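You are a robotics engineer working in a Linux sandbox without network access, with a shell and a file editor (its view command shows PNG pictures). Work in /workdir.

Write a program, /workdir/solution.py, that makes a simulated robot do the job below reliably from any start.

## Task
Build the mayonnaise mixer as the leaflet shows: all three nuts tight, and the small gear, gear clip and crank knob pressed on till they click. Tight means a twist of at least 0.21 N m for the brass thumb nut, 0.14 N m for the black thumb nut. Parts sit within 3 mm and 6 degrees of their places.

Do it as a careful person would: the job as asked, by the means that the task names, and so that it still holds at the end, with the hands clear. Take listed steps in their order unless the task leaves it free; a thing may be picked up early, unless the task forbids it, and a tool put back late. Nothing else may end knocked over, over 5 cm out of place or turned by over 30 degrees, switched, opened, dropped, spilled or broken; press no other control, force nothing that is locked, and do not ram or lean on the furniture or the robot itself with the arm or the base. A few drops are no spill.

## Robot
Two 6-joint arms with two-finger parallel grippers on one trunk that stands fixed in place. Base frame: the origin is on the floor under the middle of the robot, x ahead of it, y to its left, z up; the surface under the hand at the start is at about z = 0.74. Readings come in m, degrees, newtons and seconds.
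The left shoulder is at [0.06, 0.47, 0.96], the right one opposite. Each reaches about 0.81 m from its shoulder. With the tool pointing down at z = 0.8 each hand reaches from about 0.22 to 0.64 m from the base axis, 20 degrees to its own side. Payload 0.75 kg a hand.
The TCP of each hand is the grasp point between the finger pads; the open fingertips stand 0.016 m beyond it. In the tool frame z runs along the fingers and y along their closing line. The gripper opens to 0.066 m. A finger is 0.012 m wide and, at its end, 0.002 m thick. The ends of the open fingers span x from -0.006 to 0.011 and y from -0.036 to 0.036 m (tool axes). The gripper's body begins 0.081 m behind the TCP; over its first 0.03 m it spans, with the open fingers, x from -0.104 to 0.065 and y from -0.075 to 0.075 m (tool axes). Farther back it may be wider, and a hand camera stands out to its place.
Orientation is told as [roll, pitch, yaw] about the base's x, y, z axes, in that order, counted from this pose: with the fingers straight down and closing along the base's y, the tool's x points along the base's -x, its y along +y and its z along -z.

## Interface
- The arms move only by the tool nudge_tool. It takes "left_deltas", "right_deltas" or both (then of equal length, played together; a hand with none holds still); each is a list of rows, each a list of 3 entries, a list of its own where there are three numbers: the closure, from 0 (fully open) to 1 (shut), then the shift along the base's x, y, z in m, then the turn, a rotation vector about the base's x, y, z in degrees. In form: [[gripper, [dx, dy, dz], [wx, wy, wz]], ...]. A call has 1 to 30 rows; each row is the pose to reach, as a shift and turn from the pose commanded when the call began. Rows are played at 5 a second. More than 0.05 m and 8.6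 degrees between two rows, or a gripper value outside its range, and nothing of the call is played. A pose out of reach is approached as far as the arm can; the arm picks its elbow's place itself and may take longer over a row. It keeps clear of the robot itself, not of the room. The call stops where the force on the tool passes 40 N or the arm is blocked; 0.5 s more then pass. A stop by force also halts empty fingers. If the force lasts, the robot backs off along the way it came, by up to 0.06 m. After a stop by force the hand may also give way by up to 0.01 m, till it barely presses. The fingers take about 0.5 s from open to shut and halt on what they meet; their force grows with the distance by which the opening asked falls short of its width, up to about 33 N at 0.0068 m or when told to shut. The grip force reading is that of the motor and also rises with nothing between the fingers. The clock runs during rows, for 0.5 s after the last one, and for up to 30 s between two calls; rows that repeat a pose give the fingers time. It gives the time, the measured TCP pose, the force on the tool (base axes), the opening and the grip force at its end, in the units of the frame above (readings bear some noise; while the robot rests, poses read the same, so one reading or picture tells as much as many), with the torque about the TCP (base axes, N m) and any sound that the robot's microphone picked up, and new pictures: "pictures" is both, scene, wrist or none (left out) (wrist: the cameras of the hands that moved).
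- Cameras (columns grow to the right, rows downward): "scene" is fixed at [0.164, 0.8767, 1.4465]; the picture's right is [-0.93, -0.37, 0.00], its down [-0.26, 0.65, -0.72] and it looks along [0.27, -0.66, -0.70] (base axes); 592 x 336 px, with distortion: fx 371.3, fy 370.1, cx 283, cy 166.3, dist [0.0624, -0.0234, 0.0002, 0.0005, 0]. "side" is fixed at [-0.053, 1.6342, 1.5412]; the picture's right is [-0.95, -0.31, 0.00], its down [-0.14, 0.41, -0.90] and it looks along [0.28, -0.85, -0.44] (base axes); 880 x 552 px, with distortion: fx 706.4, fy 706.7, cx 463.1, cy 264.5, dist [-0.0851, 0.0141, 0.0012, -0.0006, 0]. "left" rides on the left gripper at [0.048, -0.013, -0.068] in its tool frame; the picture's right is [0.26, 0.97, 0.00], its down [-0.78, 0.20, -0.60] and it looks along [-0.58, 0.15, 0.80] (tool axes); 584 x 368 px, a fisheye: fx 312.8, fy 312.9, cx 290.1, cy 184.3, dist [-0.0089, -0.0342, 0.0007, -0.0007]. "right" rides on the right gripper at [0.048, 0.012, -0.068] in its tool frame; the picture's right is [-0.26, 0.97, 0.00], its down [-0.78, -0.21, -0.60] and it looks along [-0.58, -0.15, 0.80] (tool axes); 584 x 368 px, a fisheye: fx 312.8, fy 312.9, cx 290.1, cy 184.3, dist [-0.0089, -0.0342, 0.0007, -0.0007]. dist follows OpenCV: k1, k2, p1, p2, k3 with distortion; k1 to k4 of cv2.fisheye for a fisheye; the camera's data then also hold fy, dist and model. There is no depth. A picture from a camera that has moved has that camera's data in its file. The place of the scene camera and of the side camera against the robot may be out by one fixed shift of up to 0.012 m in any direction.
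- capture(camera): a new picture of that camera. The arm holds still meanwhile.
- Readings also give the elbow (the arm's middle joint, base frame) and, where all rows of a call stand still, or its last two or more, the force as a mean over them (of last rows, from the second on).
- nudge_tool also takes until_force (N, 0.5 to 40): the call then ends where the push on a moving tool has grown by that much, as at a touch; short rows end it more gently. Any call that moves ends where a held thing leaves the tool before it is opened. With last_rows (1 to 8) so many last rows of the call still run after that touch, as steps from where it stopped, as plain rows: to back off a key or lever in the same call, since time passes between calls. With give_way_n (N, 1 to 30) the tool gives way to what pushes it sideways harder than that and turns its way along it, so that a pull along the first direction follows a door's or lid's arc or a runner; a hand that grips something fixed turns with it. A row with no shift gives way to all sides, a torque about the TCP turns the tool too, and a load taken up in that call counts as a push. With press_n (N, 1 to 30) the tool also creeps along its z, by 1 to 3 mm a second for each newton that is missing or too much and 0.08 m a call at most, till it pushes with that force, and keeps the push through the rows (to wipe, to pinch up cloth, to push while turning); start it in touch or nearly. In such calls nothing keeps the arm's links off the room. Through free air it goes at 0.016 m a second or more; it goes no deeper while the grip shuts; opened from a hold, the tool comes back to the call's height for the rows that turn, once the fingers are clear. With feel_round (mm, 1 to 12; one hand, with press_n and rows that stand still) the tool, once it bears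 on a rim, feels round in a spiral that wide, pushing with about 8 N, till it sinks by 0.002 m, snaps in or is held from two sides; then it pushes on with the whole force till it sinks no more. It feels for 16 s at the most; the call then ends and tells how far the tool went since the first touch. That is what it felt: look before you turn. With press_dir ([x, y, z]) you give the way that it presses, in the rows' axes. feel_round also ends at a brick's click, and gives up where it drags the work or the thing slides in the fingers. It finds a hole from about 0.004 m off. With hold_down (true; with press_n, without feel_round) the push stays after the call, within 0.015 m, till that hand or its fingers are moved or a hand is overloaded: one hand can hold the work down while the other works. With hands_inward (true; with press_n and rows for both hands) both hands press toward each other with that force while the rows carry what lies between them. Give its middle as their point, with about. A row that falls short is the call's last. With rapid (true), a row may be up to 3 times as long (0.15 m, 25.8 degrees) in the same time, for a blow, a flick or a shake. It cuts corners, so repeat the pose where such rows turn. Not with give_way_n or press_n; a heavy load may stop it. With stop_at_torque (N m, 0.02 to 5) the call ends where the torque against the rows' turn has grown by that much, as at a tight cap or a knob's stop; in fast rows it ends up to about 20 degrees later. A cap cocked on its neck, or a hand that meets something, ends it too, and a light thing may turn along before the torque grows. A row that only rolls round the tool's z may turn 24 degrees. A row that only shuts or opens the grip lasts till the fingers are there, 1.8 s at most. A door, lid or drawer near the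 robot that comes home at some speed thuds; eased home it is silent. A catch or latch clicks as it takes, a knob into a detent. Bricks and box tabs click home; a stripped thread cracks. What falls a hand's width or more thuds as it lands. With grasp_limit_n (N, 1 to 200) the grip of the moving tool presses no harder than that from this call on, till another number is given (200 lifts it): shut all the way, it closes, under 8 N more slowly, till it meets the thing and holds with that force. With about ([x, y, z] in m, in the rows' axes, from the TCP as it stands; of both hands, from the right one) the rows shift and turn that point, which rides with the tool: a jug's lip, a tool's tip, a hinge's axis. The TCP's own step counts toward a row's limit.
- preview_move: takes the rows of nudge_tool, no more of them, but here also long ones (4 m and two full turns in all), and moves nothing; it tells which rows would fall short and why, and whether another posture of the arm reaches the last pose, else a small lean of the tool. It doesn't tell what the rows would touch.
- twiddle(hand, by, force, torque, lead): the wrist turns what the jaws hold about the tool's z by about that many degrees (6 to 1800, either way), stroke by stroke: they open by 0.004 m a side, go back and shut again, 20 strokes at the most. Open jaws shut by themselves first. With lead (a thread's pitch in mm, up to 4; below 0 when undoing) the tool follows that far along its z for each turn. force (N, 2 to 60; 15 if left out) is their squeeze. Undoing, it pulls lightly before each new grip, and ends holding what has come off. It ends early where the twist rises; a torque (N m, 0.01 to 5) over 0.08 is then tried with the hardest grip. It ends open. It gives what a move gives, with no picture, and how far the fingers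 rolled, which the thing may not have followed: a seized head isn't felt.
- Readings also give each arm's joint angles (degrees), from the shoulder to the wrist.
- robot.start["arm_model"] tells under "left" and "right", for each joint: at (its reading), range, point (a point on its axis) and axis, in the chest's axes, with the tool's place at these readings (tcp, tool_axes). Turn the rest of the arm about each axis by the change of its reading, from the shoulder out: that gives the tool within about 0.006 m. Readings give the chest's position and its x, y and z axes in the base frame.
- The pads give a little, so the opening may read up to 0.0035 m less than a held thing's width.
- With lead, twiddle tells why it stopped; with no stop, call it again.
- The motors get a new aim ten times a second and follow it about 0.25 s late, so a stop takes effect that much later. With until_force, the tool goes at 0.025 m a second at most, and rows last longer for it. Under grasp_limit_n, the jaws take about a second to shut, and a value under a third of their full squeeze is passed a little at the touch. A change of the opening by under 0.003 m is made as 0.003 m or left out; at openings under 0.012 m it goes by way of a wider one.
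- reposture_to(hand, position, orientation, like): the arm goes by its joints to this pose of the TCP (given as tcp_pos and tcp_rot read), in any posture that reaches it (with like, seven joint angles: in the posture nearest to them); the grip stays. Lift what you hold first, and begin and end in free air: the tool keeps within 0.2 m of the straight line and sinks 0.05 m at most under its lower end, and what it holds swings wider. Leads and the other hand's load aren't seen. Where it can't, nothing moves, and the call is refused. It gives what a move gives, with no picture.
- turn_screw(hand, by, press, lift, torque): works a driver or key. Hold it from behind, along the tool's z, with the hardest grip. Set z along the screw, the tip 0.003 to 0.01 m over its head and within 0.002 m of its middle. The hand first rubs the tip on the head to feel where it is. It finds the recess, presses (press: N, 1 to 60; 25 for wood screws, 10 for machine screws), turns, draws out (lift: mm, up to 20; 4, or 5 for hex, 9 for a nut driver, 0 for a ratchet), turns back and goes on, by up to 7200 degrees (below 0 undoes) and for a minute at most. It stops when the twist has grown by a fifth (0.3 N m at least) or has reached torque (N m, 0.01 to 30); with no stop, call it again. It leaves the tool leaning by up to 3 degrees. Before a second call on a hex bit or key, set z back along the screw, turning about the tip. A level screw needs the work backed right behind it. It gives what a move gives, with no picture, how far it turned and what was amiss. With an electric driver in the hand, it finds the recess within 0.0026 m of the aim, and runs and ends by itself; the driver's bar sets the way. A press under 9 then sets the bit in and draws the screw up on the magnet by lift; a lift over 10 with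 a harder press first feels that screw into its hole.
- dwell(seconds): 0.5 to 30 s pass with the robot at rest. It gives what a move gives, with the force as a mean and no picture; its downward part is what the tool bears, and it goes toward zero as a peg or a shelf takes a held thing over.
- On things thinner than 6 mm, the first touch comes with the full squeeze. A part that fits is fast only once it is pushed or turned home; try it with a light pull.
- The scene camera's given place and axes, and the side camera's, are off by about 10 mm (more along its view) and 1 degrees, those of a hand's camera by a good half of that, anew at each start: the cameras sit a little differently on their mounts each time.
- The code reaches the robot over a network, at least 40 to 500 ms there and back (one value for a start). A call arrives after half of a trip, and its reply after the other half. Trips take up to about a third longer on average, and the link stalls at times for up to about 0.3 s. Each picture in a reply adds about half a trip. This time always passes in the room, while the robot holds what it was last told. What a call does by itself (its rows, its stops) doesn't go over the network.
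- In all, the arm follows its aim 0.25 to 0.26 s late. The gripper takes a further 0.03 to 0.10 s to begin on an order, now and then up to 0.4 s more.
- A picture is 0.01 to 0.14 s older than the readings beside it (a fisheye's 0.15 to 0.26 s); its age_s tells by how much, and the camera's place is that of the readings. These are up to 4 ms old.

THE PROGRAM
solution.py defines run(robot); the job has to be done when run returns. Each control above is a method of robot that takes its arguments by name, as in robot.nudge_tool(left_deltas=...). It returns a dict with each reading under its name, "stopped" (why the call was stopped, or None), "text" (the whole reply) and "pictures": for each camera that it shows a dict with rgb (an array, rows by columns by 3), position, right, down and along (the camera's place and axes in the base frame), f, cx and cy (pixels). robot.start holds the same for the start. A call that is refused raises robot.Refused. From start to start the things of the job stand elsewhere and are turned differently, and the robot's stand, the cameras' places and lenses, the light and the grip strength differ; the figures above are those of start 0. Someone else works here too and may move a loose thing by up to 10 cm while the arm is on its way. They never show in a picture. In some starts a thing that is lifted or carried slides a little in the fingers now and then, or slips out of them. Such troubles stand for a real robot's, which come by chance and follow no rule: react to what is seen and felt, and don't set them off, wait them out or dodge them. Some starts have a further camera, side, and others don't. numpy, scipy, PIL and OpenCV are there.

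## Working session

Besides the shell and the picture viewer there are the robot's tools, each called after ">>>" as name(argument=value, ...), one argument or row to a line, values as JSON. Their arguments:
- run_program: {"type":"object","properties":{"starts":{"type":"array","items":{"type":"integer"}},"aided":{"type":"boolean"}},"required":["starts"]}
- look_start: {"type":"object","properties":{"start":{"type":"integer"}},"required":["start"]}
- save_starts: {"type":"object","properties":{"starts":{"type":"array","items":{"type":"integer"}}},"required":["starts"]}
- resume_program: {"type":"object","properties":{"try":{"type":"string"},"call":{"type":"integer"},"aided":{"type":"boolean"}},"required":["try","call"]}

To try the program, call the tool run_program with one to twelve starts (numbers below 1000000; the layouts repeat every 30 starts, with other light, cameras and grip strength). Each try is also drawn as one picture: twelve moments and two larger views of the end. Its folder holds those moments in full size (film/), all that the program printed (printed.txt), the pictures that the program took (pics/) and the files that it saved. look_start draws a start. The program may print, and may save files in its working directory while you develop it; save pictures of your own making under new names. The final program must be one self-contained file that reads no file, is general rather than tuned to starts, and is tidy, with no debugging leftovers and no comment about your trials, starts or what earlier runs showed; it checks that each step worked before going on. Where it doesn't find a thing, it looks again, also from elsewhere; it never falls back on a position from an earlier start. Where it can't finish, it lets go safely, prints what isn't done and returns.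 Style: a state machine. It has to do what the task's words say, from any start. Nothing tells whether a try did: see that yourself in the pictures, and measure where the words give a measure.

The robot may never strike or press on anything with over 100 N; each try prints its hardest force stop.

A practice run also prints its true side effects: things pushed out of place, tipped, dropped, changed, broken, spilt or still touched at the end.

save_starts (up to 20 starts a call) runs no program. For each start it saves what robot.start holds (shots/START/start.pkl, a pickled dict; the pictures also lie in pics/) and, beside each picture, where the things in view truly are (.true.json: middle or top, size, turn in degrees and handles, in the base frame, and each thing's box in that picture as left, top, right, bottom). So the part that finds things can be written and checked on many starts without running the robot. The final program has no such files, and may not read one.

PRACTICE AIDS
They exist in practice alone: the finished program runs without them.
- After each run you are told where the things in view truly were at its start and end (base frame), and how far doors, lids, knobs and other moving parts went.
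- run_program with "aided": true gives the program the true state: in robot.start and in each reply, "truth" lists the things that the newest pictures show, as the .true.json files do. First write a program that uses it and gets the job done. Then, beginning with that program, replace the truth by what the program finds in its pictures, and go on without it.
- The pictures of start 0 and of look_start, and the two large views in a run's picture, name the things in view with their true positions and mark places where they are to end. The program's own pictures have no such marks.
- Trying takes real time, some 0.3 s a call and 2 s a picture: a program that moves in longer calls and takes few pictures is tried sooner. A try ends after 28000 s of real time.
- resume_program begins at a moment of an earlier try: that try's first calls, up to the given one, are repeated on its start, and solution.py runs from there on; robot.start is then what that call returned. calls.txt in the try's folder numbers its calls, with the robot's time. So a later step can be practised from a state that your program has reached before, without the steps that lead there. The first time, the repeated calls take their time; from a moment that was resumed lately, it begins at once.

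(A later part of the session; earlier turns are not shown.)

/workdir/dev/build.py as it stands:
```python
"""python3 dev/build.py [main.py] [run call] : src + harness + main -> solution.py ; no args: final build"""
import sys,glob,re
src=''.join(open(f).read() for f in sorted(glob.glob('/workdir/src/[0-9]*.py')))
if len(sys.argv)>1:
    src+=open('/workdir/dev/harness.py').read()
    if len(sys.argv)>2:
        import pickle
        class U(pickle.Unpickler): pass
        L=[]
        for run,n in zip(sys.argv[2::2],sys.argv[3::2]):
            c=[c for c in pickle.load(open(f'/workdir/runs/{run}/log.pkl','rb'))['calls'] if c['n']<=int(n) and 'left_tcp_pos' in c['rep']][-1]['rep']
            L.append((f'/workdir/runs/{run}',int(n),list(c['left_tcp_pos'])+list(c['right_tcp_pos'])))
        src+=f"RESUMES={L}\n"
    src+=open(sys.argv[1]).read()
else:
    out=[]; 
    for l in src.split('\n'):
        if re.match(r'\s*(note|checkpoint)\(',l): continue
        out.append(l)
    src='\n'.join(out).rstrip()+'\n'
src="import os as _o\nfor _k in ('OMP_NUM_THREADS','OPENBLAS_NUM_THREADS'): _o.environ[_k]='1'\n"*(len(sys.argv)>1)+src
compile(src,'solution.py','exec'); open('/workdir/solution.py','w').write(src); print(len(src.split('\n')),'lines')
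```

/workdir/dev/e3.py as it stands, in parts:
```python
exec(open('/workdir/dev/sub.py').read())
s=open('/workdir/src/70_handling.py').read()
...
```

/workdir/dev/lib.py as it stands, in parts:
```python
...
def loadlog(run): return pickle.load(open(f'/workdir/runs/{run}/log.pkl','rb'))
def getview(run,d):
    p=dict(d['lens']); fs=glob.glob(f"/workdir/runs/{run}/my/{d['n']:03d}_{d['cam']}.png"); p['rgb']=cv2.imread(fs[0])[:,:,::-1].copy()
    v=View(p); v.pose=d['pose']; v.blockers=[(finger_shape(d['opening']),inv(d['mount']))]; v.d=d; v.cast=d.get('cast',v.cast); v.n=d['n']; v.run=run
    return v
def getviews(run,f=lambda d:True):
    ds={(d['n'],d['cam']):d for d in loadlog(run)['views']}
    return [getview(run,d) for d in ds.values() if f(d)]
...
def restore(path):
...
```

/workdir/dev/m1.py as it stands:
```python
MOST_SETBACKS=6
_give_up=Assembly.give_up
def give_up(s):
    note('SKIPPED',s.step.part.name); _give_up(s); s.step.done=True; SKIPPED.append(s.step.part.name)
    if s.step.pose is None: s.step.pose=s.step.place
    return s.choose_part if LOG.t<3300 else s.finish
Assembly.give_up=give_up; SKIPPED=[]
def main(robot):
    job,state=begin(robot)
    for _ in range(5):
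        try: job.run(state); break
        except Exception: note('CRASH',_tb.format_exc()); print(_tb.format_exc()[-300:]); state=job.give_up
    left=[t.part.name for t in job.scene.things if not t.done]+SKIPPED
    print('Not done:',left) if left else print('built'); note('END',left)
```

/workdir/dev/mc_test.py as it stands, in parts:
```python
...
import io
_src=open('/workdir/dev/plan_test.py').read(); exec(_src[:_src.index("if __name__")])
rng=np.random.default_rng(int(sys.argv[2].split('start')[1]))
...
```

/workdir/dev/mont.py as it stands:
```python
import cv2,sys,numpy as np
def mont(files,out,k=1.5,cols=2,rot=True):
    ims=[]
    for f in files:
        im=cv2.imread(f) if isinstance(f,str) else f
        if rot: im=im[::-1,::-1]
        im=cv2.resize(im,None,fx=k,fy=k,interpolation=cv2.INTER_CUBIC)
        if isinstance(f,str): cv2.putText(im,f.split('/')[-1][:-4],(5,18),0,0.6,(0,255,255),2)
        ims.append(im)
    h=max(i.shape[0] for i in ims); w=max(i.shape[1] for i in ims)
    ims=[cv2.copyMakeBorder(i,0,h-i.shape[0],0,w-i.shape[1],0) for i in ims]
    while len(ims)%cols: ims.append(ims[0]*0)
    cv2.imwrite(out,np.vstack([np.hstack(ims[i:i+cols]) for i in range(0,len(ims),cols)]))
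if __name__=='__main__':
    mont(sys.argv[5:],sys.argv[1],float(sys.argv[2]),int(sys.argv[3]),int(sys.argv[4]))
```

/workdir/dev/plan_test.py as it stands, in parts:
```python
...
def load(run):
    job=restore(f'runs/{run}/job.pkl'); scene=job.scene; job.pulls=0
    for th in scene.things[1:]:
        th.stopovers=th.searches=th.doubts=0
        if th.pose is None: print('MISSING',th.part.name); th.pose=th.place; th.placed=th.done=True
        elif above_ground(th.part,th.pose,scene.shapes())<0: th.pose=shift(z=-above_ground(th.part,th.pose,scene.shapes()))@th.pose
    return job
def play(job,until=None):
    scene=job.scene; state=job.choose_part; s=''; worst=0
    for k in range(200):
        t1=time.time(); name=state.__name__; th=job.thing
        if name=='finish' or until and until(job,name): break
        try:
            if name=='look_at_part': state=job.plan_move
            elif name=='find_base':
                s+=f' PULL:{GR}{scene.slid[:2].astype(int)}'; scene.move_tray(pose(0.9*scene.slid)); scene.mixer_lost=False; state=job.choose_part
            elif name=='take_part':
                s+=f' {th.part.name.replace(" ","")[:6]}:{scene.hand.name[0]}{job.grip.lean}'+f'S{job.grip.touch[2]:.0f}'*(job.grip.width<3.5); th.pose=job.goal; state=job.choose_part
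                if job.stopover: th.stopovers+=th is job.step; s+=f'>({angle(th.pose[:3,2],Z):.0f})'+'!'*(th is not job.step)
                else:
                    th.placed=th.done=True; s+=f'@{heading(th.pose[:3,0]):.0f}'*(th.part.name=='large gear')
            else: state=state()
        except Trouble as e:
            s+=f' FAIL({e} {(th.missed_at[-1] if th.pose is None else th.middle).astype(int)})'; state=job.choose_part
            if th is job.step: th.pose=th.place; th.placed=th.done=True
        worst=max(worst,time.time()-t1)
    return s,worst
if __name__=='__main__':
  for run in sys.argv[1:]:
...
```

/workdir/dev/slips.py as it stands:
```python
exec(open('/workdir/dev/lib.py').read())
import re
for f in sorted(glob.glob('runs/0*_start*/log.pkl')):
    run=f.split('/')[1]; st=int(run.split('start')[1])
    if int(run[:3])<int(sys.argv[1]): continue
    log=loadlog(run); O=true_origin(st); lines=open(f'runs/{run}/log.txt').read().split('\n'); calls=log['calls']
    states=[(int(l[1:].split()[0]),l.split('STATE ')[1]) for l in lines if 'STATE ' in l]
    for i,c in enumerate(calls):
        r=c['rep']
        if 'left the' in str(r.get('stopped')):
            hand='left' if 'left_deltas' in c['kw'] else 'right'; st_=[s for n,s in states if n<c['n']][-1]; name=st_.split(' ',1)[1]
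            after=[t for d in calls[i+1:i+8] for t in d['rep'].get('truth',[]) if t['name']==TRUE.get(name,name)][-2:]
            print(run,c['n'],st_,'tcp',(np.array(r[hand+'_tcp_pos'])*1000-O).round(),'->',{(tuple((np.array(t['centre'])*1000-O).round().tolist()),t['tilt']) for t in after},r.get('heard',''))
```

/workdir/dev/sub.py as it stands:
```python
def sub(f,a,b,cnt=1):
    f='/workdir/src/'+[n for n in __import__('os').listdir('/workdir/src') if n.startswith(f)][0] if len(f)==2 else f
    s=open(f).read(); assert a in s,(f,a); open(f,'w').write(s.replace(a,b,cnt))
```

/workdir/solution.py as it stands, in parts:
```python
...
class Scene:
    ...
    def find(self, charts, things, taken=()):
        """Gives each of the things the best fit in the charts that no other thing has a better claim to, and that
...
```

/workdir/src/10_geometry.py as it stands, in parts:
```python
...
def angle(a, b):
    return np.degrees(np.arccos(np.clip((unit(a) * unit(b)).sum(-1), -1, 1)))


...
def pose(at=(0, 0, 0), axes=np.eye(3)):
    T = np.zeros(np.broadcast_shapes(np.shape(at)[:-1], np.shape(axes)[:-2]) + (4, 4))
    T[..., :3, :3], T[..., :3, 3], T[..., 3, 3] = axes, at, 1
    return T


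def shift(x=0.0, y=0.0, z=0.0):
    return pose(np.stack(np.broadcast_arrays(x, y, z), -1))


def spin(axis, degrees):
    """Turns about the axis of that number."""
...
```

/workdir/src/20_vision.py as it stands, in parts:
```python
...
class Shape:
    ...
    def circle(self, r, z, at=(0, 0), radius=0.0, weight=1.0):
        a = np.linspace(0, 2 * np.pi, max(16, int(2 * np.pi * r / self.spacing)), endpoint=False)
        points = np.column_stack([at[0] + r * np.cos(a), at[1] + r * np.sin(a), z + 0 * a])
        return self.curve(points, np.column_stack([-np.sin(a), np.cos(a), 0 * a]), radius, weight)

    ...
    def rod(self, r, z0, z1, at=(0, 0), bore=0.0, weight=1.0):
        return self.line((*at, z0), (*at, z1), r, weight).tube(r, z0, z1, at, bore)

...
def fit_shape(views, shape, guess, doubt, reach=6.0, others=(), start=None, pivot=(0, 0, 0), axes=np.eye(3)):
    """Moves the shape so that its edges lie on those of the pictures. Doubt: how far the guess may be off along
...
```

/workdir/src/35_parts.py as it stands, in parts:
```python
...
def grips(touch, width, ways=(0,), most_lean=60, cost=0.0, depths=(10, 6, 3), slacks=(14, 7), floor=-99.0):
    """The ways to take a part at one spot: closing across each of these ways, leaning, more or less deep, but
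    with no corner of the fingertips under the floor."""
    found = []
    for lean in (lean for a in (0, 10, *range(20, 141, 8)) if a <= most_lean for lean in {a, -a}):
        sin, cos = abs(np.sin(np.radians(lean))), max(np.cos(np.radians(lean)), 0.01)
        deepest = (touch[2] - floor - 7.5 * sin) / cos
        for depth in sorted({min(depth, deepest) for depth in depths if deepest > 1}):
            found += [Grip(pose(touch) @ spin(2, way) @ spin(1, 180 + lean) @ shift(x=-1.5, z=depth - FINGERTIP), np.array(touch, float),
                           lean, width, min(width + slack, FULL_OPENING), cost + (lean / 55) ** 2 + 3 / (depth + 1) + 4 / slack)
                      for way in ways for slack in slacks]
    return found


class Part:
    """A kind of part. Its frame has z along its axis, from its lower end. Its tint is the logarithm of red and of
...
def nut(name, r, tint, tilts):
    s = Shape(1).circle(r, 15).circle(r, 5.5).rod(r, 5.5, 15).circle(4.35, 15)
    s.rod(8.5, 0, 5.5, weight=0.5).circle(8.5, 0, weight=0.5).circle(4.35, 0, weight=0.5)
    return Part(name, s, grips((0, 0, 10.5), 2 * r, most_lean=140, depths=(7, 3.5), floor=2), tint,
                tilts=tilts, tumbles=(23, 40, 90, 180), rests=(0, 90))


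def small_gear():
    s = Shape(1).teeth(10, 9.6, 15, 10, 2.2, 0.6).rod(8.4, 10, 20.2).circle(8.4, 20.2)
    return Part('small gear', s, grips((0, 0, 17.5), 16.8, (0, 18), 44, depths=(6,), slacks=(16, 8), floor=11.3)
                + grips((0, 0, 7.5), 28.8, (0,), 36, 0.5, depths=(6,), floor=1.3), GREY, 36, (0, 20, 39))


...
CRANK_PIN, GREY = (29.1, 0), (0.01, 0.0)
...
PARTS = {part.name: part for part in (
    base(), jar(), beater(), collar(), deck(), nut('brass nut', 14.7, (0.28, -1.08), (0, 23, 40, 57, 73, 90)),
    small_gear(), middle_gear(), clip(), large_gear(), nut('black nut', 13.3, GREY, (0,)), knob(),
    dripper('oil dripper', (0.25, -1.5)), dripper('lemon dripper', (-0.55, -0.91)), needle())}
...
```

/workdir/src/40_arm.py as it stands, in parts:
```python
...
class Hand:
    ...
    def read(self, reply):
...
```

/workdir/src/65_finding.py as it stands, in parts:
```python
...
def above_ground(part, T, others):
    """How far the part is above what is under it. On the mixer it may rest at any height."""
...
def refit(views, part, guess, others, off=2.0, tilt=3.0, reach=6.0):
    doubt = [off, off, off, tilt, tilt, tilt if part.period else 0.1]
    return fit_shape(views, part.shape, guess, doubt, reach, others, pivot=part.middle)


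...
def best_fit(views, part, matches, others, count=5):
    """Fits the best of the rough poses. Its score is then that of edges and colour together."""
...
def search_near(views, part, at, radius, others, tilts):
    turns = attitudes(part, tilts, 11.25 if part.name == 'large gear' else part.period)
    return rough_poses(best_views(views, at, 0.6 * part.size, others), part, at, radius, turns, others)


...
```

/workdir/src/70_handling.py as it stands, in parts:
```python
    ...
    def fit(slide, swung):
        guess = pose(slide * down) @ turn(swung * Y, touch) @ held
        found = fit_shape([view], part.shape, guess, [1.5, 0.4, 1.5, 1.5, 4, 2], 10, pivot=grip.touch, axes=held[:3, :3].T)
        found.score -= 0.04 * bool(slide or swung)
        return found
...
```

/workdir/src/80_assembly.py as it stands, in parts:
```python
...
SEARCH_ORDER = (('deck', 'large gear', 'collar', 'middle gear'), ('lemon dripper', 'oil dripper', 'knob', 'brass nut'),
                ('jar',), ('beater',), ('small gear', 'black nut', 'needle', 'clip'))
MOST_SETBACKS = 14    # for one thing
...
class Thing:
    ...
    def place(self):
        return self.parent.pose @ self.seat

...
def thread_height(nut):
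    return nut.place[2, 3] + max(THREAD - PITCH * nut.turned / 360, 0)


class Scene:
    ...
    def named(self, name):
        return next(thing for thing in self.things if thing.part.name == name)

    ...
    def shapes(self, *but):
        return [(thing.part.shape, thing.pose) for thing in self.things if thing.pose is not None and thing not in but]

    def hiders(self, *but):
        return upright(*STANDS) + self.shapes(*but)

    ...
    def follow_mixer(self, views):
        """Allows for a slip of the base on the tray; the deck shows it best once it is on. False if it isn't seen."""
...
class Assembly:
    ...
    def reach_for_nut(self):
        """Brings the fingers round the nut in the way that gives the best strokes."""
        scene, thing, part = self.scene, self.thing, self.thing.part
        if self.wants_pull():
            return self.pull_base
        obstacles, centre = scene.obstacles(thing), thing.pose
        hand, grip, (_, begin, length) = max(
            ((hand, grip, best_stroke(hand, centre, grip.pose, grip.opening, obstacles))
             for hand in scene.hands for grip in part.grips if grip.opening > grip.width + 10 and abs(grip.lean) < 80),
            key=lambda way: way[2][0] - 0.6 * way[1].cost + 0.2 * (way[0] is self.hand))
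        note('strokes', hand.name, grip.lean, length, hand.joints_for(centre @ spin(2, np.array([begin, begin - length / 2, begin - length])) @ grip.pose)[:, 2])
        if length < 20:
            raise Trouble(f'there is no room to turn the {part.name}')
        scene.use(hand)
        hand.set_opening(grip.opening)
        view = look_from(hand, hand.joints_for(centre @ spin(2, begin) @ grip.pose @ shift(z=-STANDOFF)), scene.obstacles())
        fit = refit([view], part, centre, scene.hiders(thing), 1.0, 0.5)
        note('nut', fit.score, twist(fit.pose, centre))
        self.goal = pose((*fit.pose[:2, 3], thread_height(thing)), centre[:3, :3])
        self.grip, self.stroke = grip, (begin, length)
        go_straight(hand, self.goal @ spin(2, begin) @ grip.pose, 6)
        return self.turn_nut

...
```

View /workdir/v/a.png

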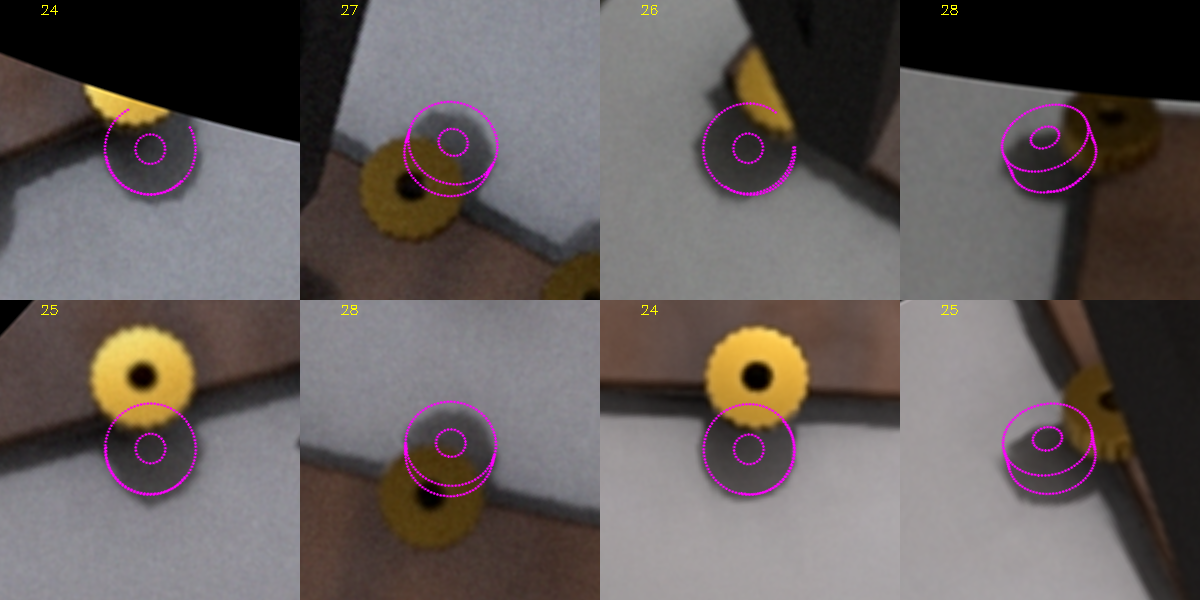

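```bash
cd /workdir; export OMP_NUM_THREADS=1 OPENBLAS_NUM_THREADS=1; cat > dev/t2.py <<'EOF'
exec(open('/workdir/dev/lib.py').read())
part=PARTS['black nut']; E=part.shape.edges; bore=(np.abs(np.hypot(E[:,0],E[:,1])-4.35)<0.01)&(E[:,2]>14)
cases=[('020_start39',(-49,-412,0)),('024_start59',(-148,-413,0)),('024_start87',(-79,-413,0)),('020_start41',(-91,-419,0)),('020_start39',(-115,16,8))]
cases+=[(f.split('/')[1],None) for f in sorted(glob.glob('runs/02[45]*/job.pkl'))]
for run,at in cases:
    job=restore(f'runs/{run}/job.pkl'); sc=job.scene; th=sc.named('black nut')
    vs=getviews(run,lambda d:d['tag']=='survey' or isinstance(d['tag'],tuple) and d['tag'][0]=='survey')
    for v in vs: v.cast=[h for h in sc.hands if h.name==v.d['cam']][0].cast
    at=th.middle if at is None else np.array(at,float); oth=sc.hiders(th); out=[]
    for w in (1,2,3,5):
        E[bore,7]=w
        f=best_fit(vs,part,search_near(vs,part,at,14,oth,(0,)),oth); out.append(f'{f.score:.2f}/{angle(f.pose[:3,2],Z):.0f}')
    print(run,at.round(),*out,flush=True)
EOF
python3 dev/t2.py; cat /tmp/find1.txt | tail -n +23
```

```text
020_start39 [ -49. -412.    0.] 0.61/12 0.50/13 0.30/14 0.26/13
024_start59 [-148. -413.    0.] 0.54/16 0.46/15 0.40/15 0.33/7
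024_start87 [ -79. -413.    0.] 0.49/9 0.24/12 0.21/17 0.00/12
020_start41 [ -91. -419.    0.] 0.57/8 0.48/8 0.27/8 0.23/16
020_start39 [-115.   16.    8.] 0.54/2 0.57/2 0.60/2 0.66/3
024_start50 [-122.   18.    9.] 0.67/1 0.71/2 0.74/2 0.77/3
024_start51 [-117.   15.    9.] 0.63/2 0.67/3 0.70/3 0.75/3
024_start54 [-125.    0.    9.] 0.58/2 0.61/3 0.65/3 0.69/3
024_start58 [-124.    0.    9.] 0.56/4 0.61/4 0.65/4 0.71/4
024_start59 [-110.   -3.    9.] 0.57/2 0.60/2 0.63/2 0.68/2
024_start60 [-124.    0.    9.] 0.61/2 0.65/3 0.69/2 0.74/2
024_start61 [-127.    0.    9.] 0.74/2 0.75/2 0.76/2 0.79/3
024_start62 [-125.   -0.    9.] 0.64/2 0.68/2 0.71/3 0.76/3
024_start63 [-126.    0.    9.] 0.69/2 0.72/2 0.75/2 0.79/2
024_start67 [-108.  -38.   10.] 0.54/9 0.57/9 0.60/10 0.65/7
024_start85 [-125.   -1.    9.] 0.63/2 0.66/2 0.69/2 0.73/3
024_start87 [-126.   -1.    4.] 0.52/2 0.56/3 0.60/4 0.64/5
025_start84 [-125.   -0.    9.] 0.71/2 0.74/2 0.76/2 0.80/3
025_start91 [-126.   -0.    9.] 0.76/3 0.78/3 0.80/3 0.83/3
025_start97 [-108.  -39.   10.] 0.57/8 0.62/8 0.65/8 0.71/8
43 90s weak: | false: |
```

```bash
cd /workdir; export OMP_NUM_THREADS=1 OPENBLAS_NUM_THREADS=1; cat > /tmp/e.py <<'EOF'
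exec(open('/workdir/dev/sub.py').read())
sub('35','''.rod(r, 5.5, 15).circle(4.35, 15)''','''.rod(r, 5.5, 15).circle(4.35, 15, weight=3)''')
sub('35','''.circle(8.5, 0, weight=0.5).circle(4.35, 0, weight=0.5)''','''.circle(8.5, 0, weight=0.5).circle(4.35, 0, weight=1.5)''')
sub('35','''    return Part('small gear', s, grips((0, 0, 17.5), 16.8, (0, 18), 44, depths=(6,), slacks=(16, 8), floor=11.3)
                + grips((0, 0, 7.5), 28.8, (0,), 36, 0.5, depths=(6,), floor=1.3), GREY, 36, (0, 20, 39))''','''    by_hub = grips((0, 0, 17.5), 16.8, (0, 18), 44, depths=(6,), slacks=(16, 8), floor=11.3)
    by_teeth = grips((0, 0, 7.5), 28.8, (0,), 36, 0.5, depths=(6,), floor=1.3)
    from_aside = [grip for grip in grips((0, 0, 5), 28.8, most_lean=148, cost=3.0, depths=(7,)) if abs(grip.lean) > 40]
    return Part('small gear', s, by_hub + by_teeth + from_aside, GREY, 36, (0, 20, 39), (90, 123, 180), (0, 90))''')
sub('35','''range(20, 141, 8)''','''range(20, 149, 8)''')
EOF
python3 /tmp/e.py; cat > dev/t2.py <<'EOF'
_src=open('/workdir/dev/plan_test.py').read(); exec(_src[:_src.index("if __name__")])
for run in ('024_start60','025_start84'):
  for tilt in (90,123,180):
    job=load(run); th=job.scene.named('small gear'); play(job,lambda j,name: j.step is th and name=='look_at_part')
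    T=pose(th.middle*(1,1,0))@spin(2,70)@spin(1,tilt)@pose(-th.part.middle); th.pose=shift(z=-above_ground(th.part,T,job.scene.shapes()))@T
    print(run,tilt,play(job,lambda j,n: th.done))
EOF
python3 dev/t2.py; python3 dev/plan_test.py 024_start51 024_start59 024_start87; cat /tmp/find1.txt | tail -n +24
```

```text
024_start60 90 (' smallg:r-100>(90) smallg:r36', 0.8813457489013672)
024_start60 123 (' smallg:r132>(90) smallg:r-44', 0.8634123802185059)
024_start60 180 (' smallg:r132>(90) smallg:r-44', 0.7060940265655518)
025_start84 90 (' smallg:r-84>(90) smallg:r-44', 0.596574068069458)
025_start84 123 (' smallg:r116>(90) smallg:r-44', 0.529120683670044)
025_start84 180 (' smallg:r124>(90) smallg:r-44', 0.49686598777770996)
51 12s/1s  jar:r-28 beater:r-10 collar:l0>(0) collar:r-20 PULL:r-44[-29 -20] smallg:r20>(0)! deck:r0 brassn:r0 brassn:r0 smallg:r10 middle:r-20 clip:r20 largeg:r0@0 blackn:r-20 knob:r-10 oildri:l-60 lemond:l-10>(0) lemond:r0 needle:l84S26>(83) needle:r44 needle:l-76>(83) needle:r44
59 5s/1s  jar:l-36 beater:r-20 collar:l44 deck:r0 brassn:r28 brassn:r0 smallg:r-36 middle:r-10 clip:r-20 largeg:r-28@0 blackn:r-28 knob:r60 oildri:l-36 lemond:l-44 needle:l84 needle:l76
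87 8s/1s  jar:l-28 beater:l-28 collar:l-28 deck:r0 brassn:r-20 brassn:r-20 smallg:r-10 middle:r-10 clip:r-20 largeg:r28@0 blackn:r-20 knob:r-28 oildri:l28 lemond:l-44 needle:l-140>(120) needle:l-116>(83) needle:l84 needle:l-52
```

```bash
cd /workdir; tail -n 4 /tmp/find1.txt; ps aux | grep find_test | head -3; python3 dev/build.py dev/m1.py; python3 -c "
import ast;ast.parse(open('/workdir/solution.py').read())"
```

```text
40 87s weak: | false: needle 0.51[ 61 169] needle 0.43[-173  177] small gear 0.37[-131  433] |
41 86s weak: | false: needle 0.50[ 134 -266] needle 0.41[ 144 -296] black nut 0.39[ -91 -419] small gear 0.37[-164  303] needle 0.32[-167  299] needle 0.30[-105  -34] |
42 87s weak: | false: needle 0.35[ 50 248] |
43 90s weak: | false: |
agent     9816  0.0  0.0   4320  2612 ?        S    02:16   0:00 grep find_test
2465 lines
```

```bash
cd /workdir; export OMP_NUM_THREADS=1 OPENBLAS_NUM_THREADS=1; cat > dev/t2.py <<'EOF'
exec(open('/workdir/dev/lib.py').read())
VERBOSE=False
res={}
for run in ('024_start50','024_start58','024_start60','024_start61','024_start63','024_start85','024_start87','025_start84','025_start91'):
    ds={(d['n'],d['cam']):d for d in loadlog(run)['views']}
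    lines=[(int(l[1:].split()[0]),l.split('STATE ')[1].strip()) for l in open(f'runs/{run}/log.txt') if 'STATE ' in l]
    for (n,s),(m,_) in zip(lines,lines[1:]):
        if not s.endswith(' nut') or s.split()[0] not in('check_part','carry_part','reach_for_nut'): continue
        job=restore(f'runs/{run}/ck/{n}.pkl')[0]; th=job.thing; sc=job.scene; part=th.part; E=part.shape.edges; bore=(np.abs(np.hypot(E[:,0],E[:,1])-4.35)<0.01)&(E[:,2]>14)
        vs=[getview(run,d) for d in ds.values() if n<d['n']<=m]
        if not vs or th.part.name[-3:]!='nut': continue
        out=[]
        for w in (1,3):
            E[bore,7]=w
            if s.startswith('check'):
                if th.pose is None: break
                sc.follow_mixer(vs); f=refit(vs,part,th.pose,sc.hiders(th),2.5,3); out+=[f.score,*(f.pose[:3,3]-th.place[:3,3]),angle(f.pose[:3,2],Z)]
            elif s.startswith('reach'):
                f=refit(vs[:1],part,th.pose,sc.hiders(th),1.0,0.5); out+=[f.score,*(f.pose[:3,3]-th.pose[:3,3]),angle(f.pose[:3,2],Z)]
            else:
                v=vs[0]; held=v.d['load'][1]; v.pose=v.d['mount']
                f=fit_shape([v],part.shape,held,[1.5,.4,1.5,1.5,4,2],10,pivot=job.grip.touch,axes=held[:3,:3].T); out+=[f.score,*(f.pose[:3,3]-held[:3,3]),angle(f.pose[:3,2],held[:3,2])]
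        if len(out)==10: res.setdefault(s,[]).append(out)
for s,r in res.items():
    r=np.array(r); d=np.abs(r[:,6:]-r[:,1:5]); print(s,len(r),'score',np.percentile(r[:,0],[0,50]),np.percentile(r[:,5],[0,50]),'tilt max',r[:,4].max().round(1),r[:,9].max().round(1),'change median',np.median(d,0),'max',d.max(0))
EOF
python3 dev/t2.py
```

```text
carry_part brass nut 14 score [0.35 0.53] [0.39 0.53] tilt max 2.8 4.8 change median [0.12 0.05 0.3  0.38] max [0.82 0.25 2.02 2.35]
check_part brass nut 30 score [0.62 0.71] [0.66 0.74] tilt max 2.8 2.5 change median [0.12 0.12 0.17 0.14] max [0.44 0.41 0.42 0.82]
reach_for_nut brass nut 16 score [0.55 0.62] [0.57 0.64] tilt max 1.5 1.2 change median [0.09 0.02 0.26 0.15] max [0.28 0.23 0.88 0.53]
carry_part black nut 10 score [0.46 0.64] [0.45 0.66] tilt max 0.2 0.9 change median [0.07 0.04 0.1  0.17] max [0.16 0.12 0.38 0.82]
check_part black nut 19 score [0.65 0.72] [0.69 0.74] tilt max 2.8 2.5 change median [0.05 0.06 0.35 0.4 ] max [0.12 0.28 0.6  0.74]
reach_for_nut black nut 10 score [0.08 0.73] [0.08 0.75] tilt max 1.1 1.1 change median [0.04 0.02 0.03 0.14] max [5.1  1.03 3.07 0.25]
```

```bash
cd /workdir; grep -H "\] nut " runs/02[45]*/log.txt | awk '$5<0.45' | cut -c1-150; cat > /tmp/e.py <<'EOF'
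exec(open('/workdir/dev/sub.py').read())
sub('80','''        self.goal = pose((*fit.pose[:2, 3], thread_height(thing)), centre[:3, :3])''','''        self.goal = pose((*(fit.pose if fit.score > 0.3 else centre)[:2, 3], thread_height(thing)), centre[:3, :3])''')
EOF
python3 /tmp/e.py; python3 dev/build.py dev/m1.py; pkill -f find_test.py; tail -n 3 /tmp/find1.txt
```

```text
runs/024_start87/log.txt:[421 1031s cpu112] nut 0.08 [ 2.22  0.11 -1.35  0.02  0.04 -0.  ]
2465 lines
42 87s weak: | false: needle 0.35[ 50 248] |
43 90s weak: | false: |
44 94s weak: | false: needle 0.40[123 141] needle 0.36[189 -86] needle 0.33[-122  -53] |
```

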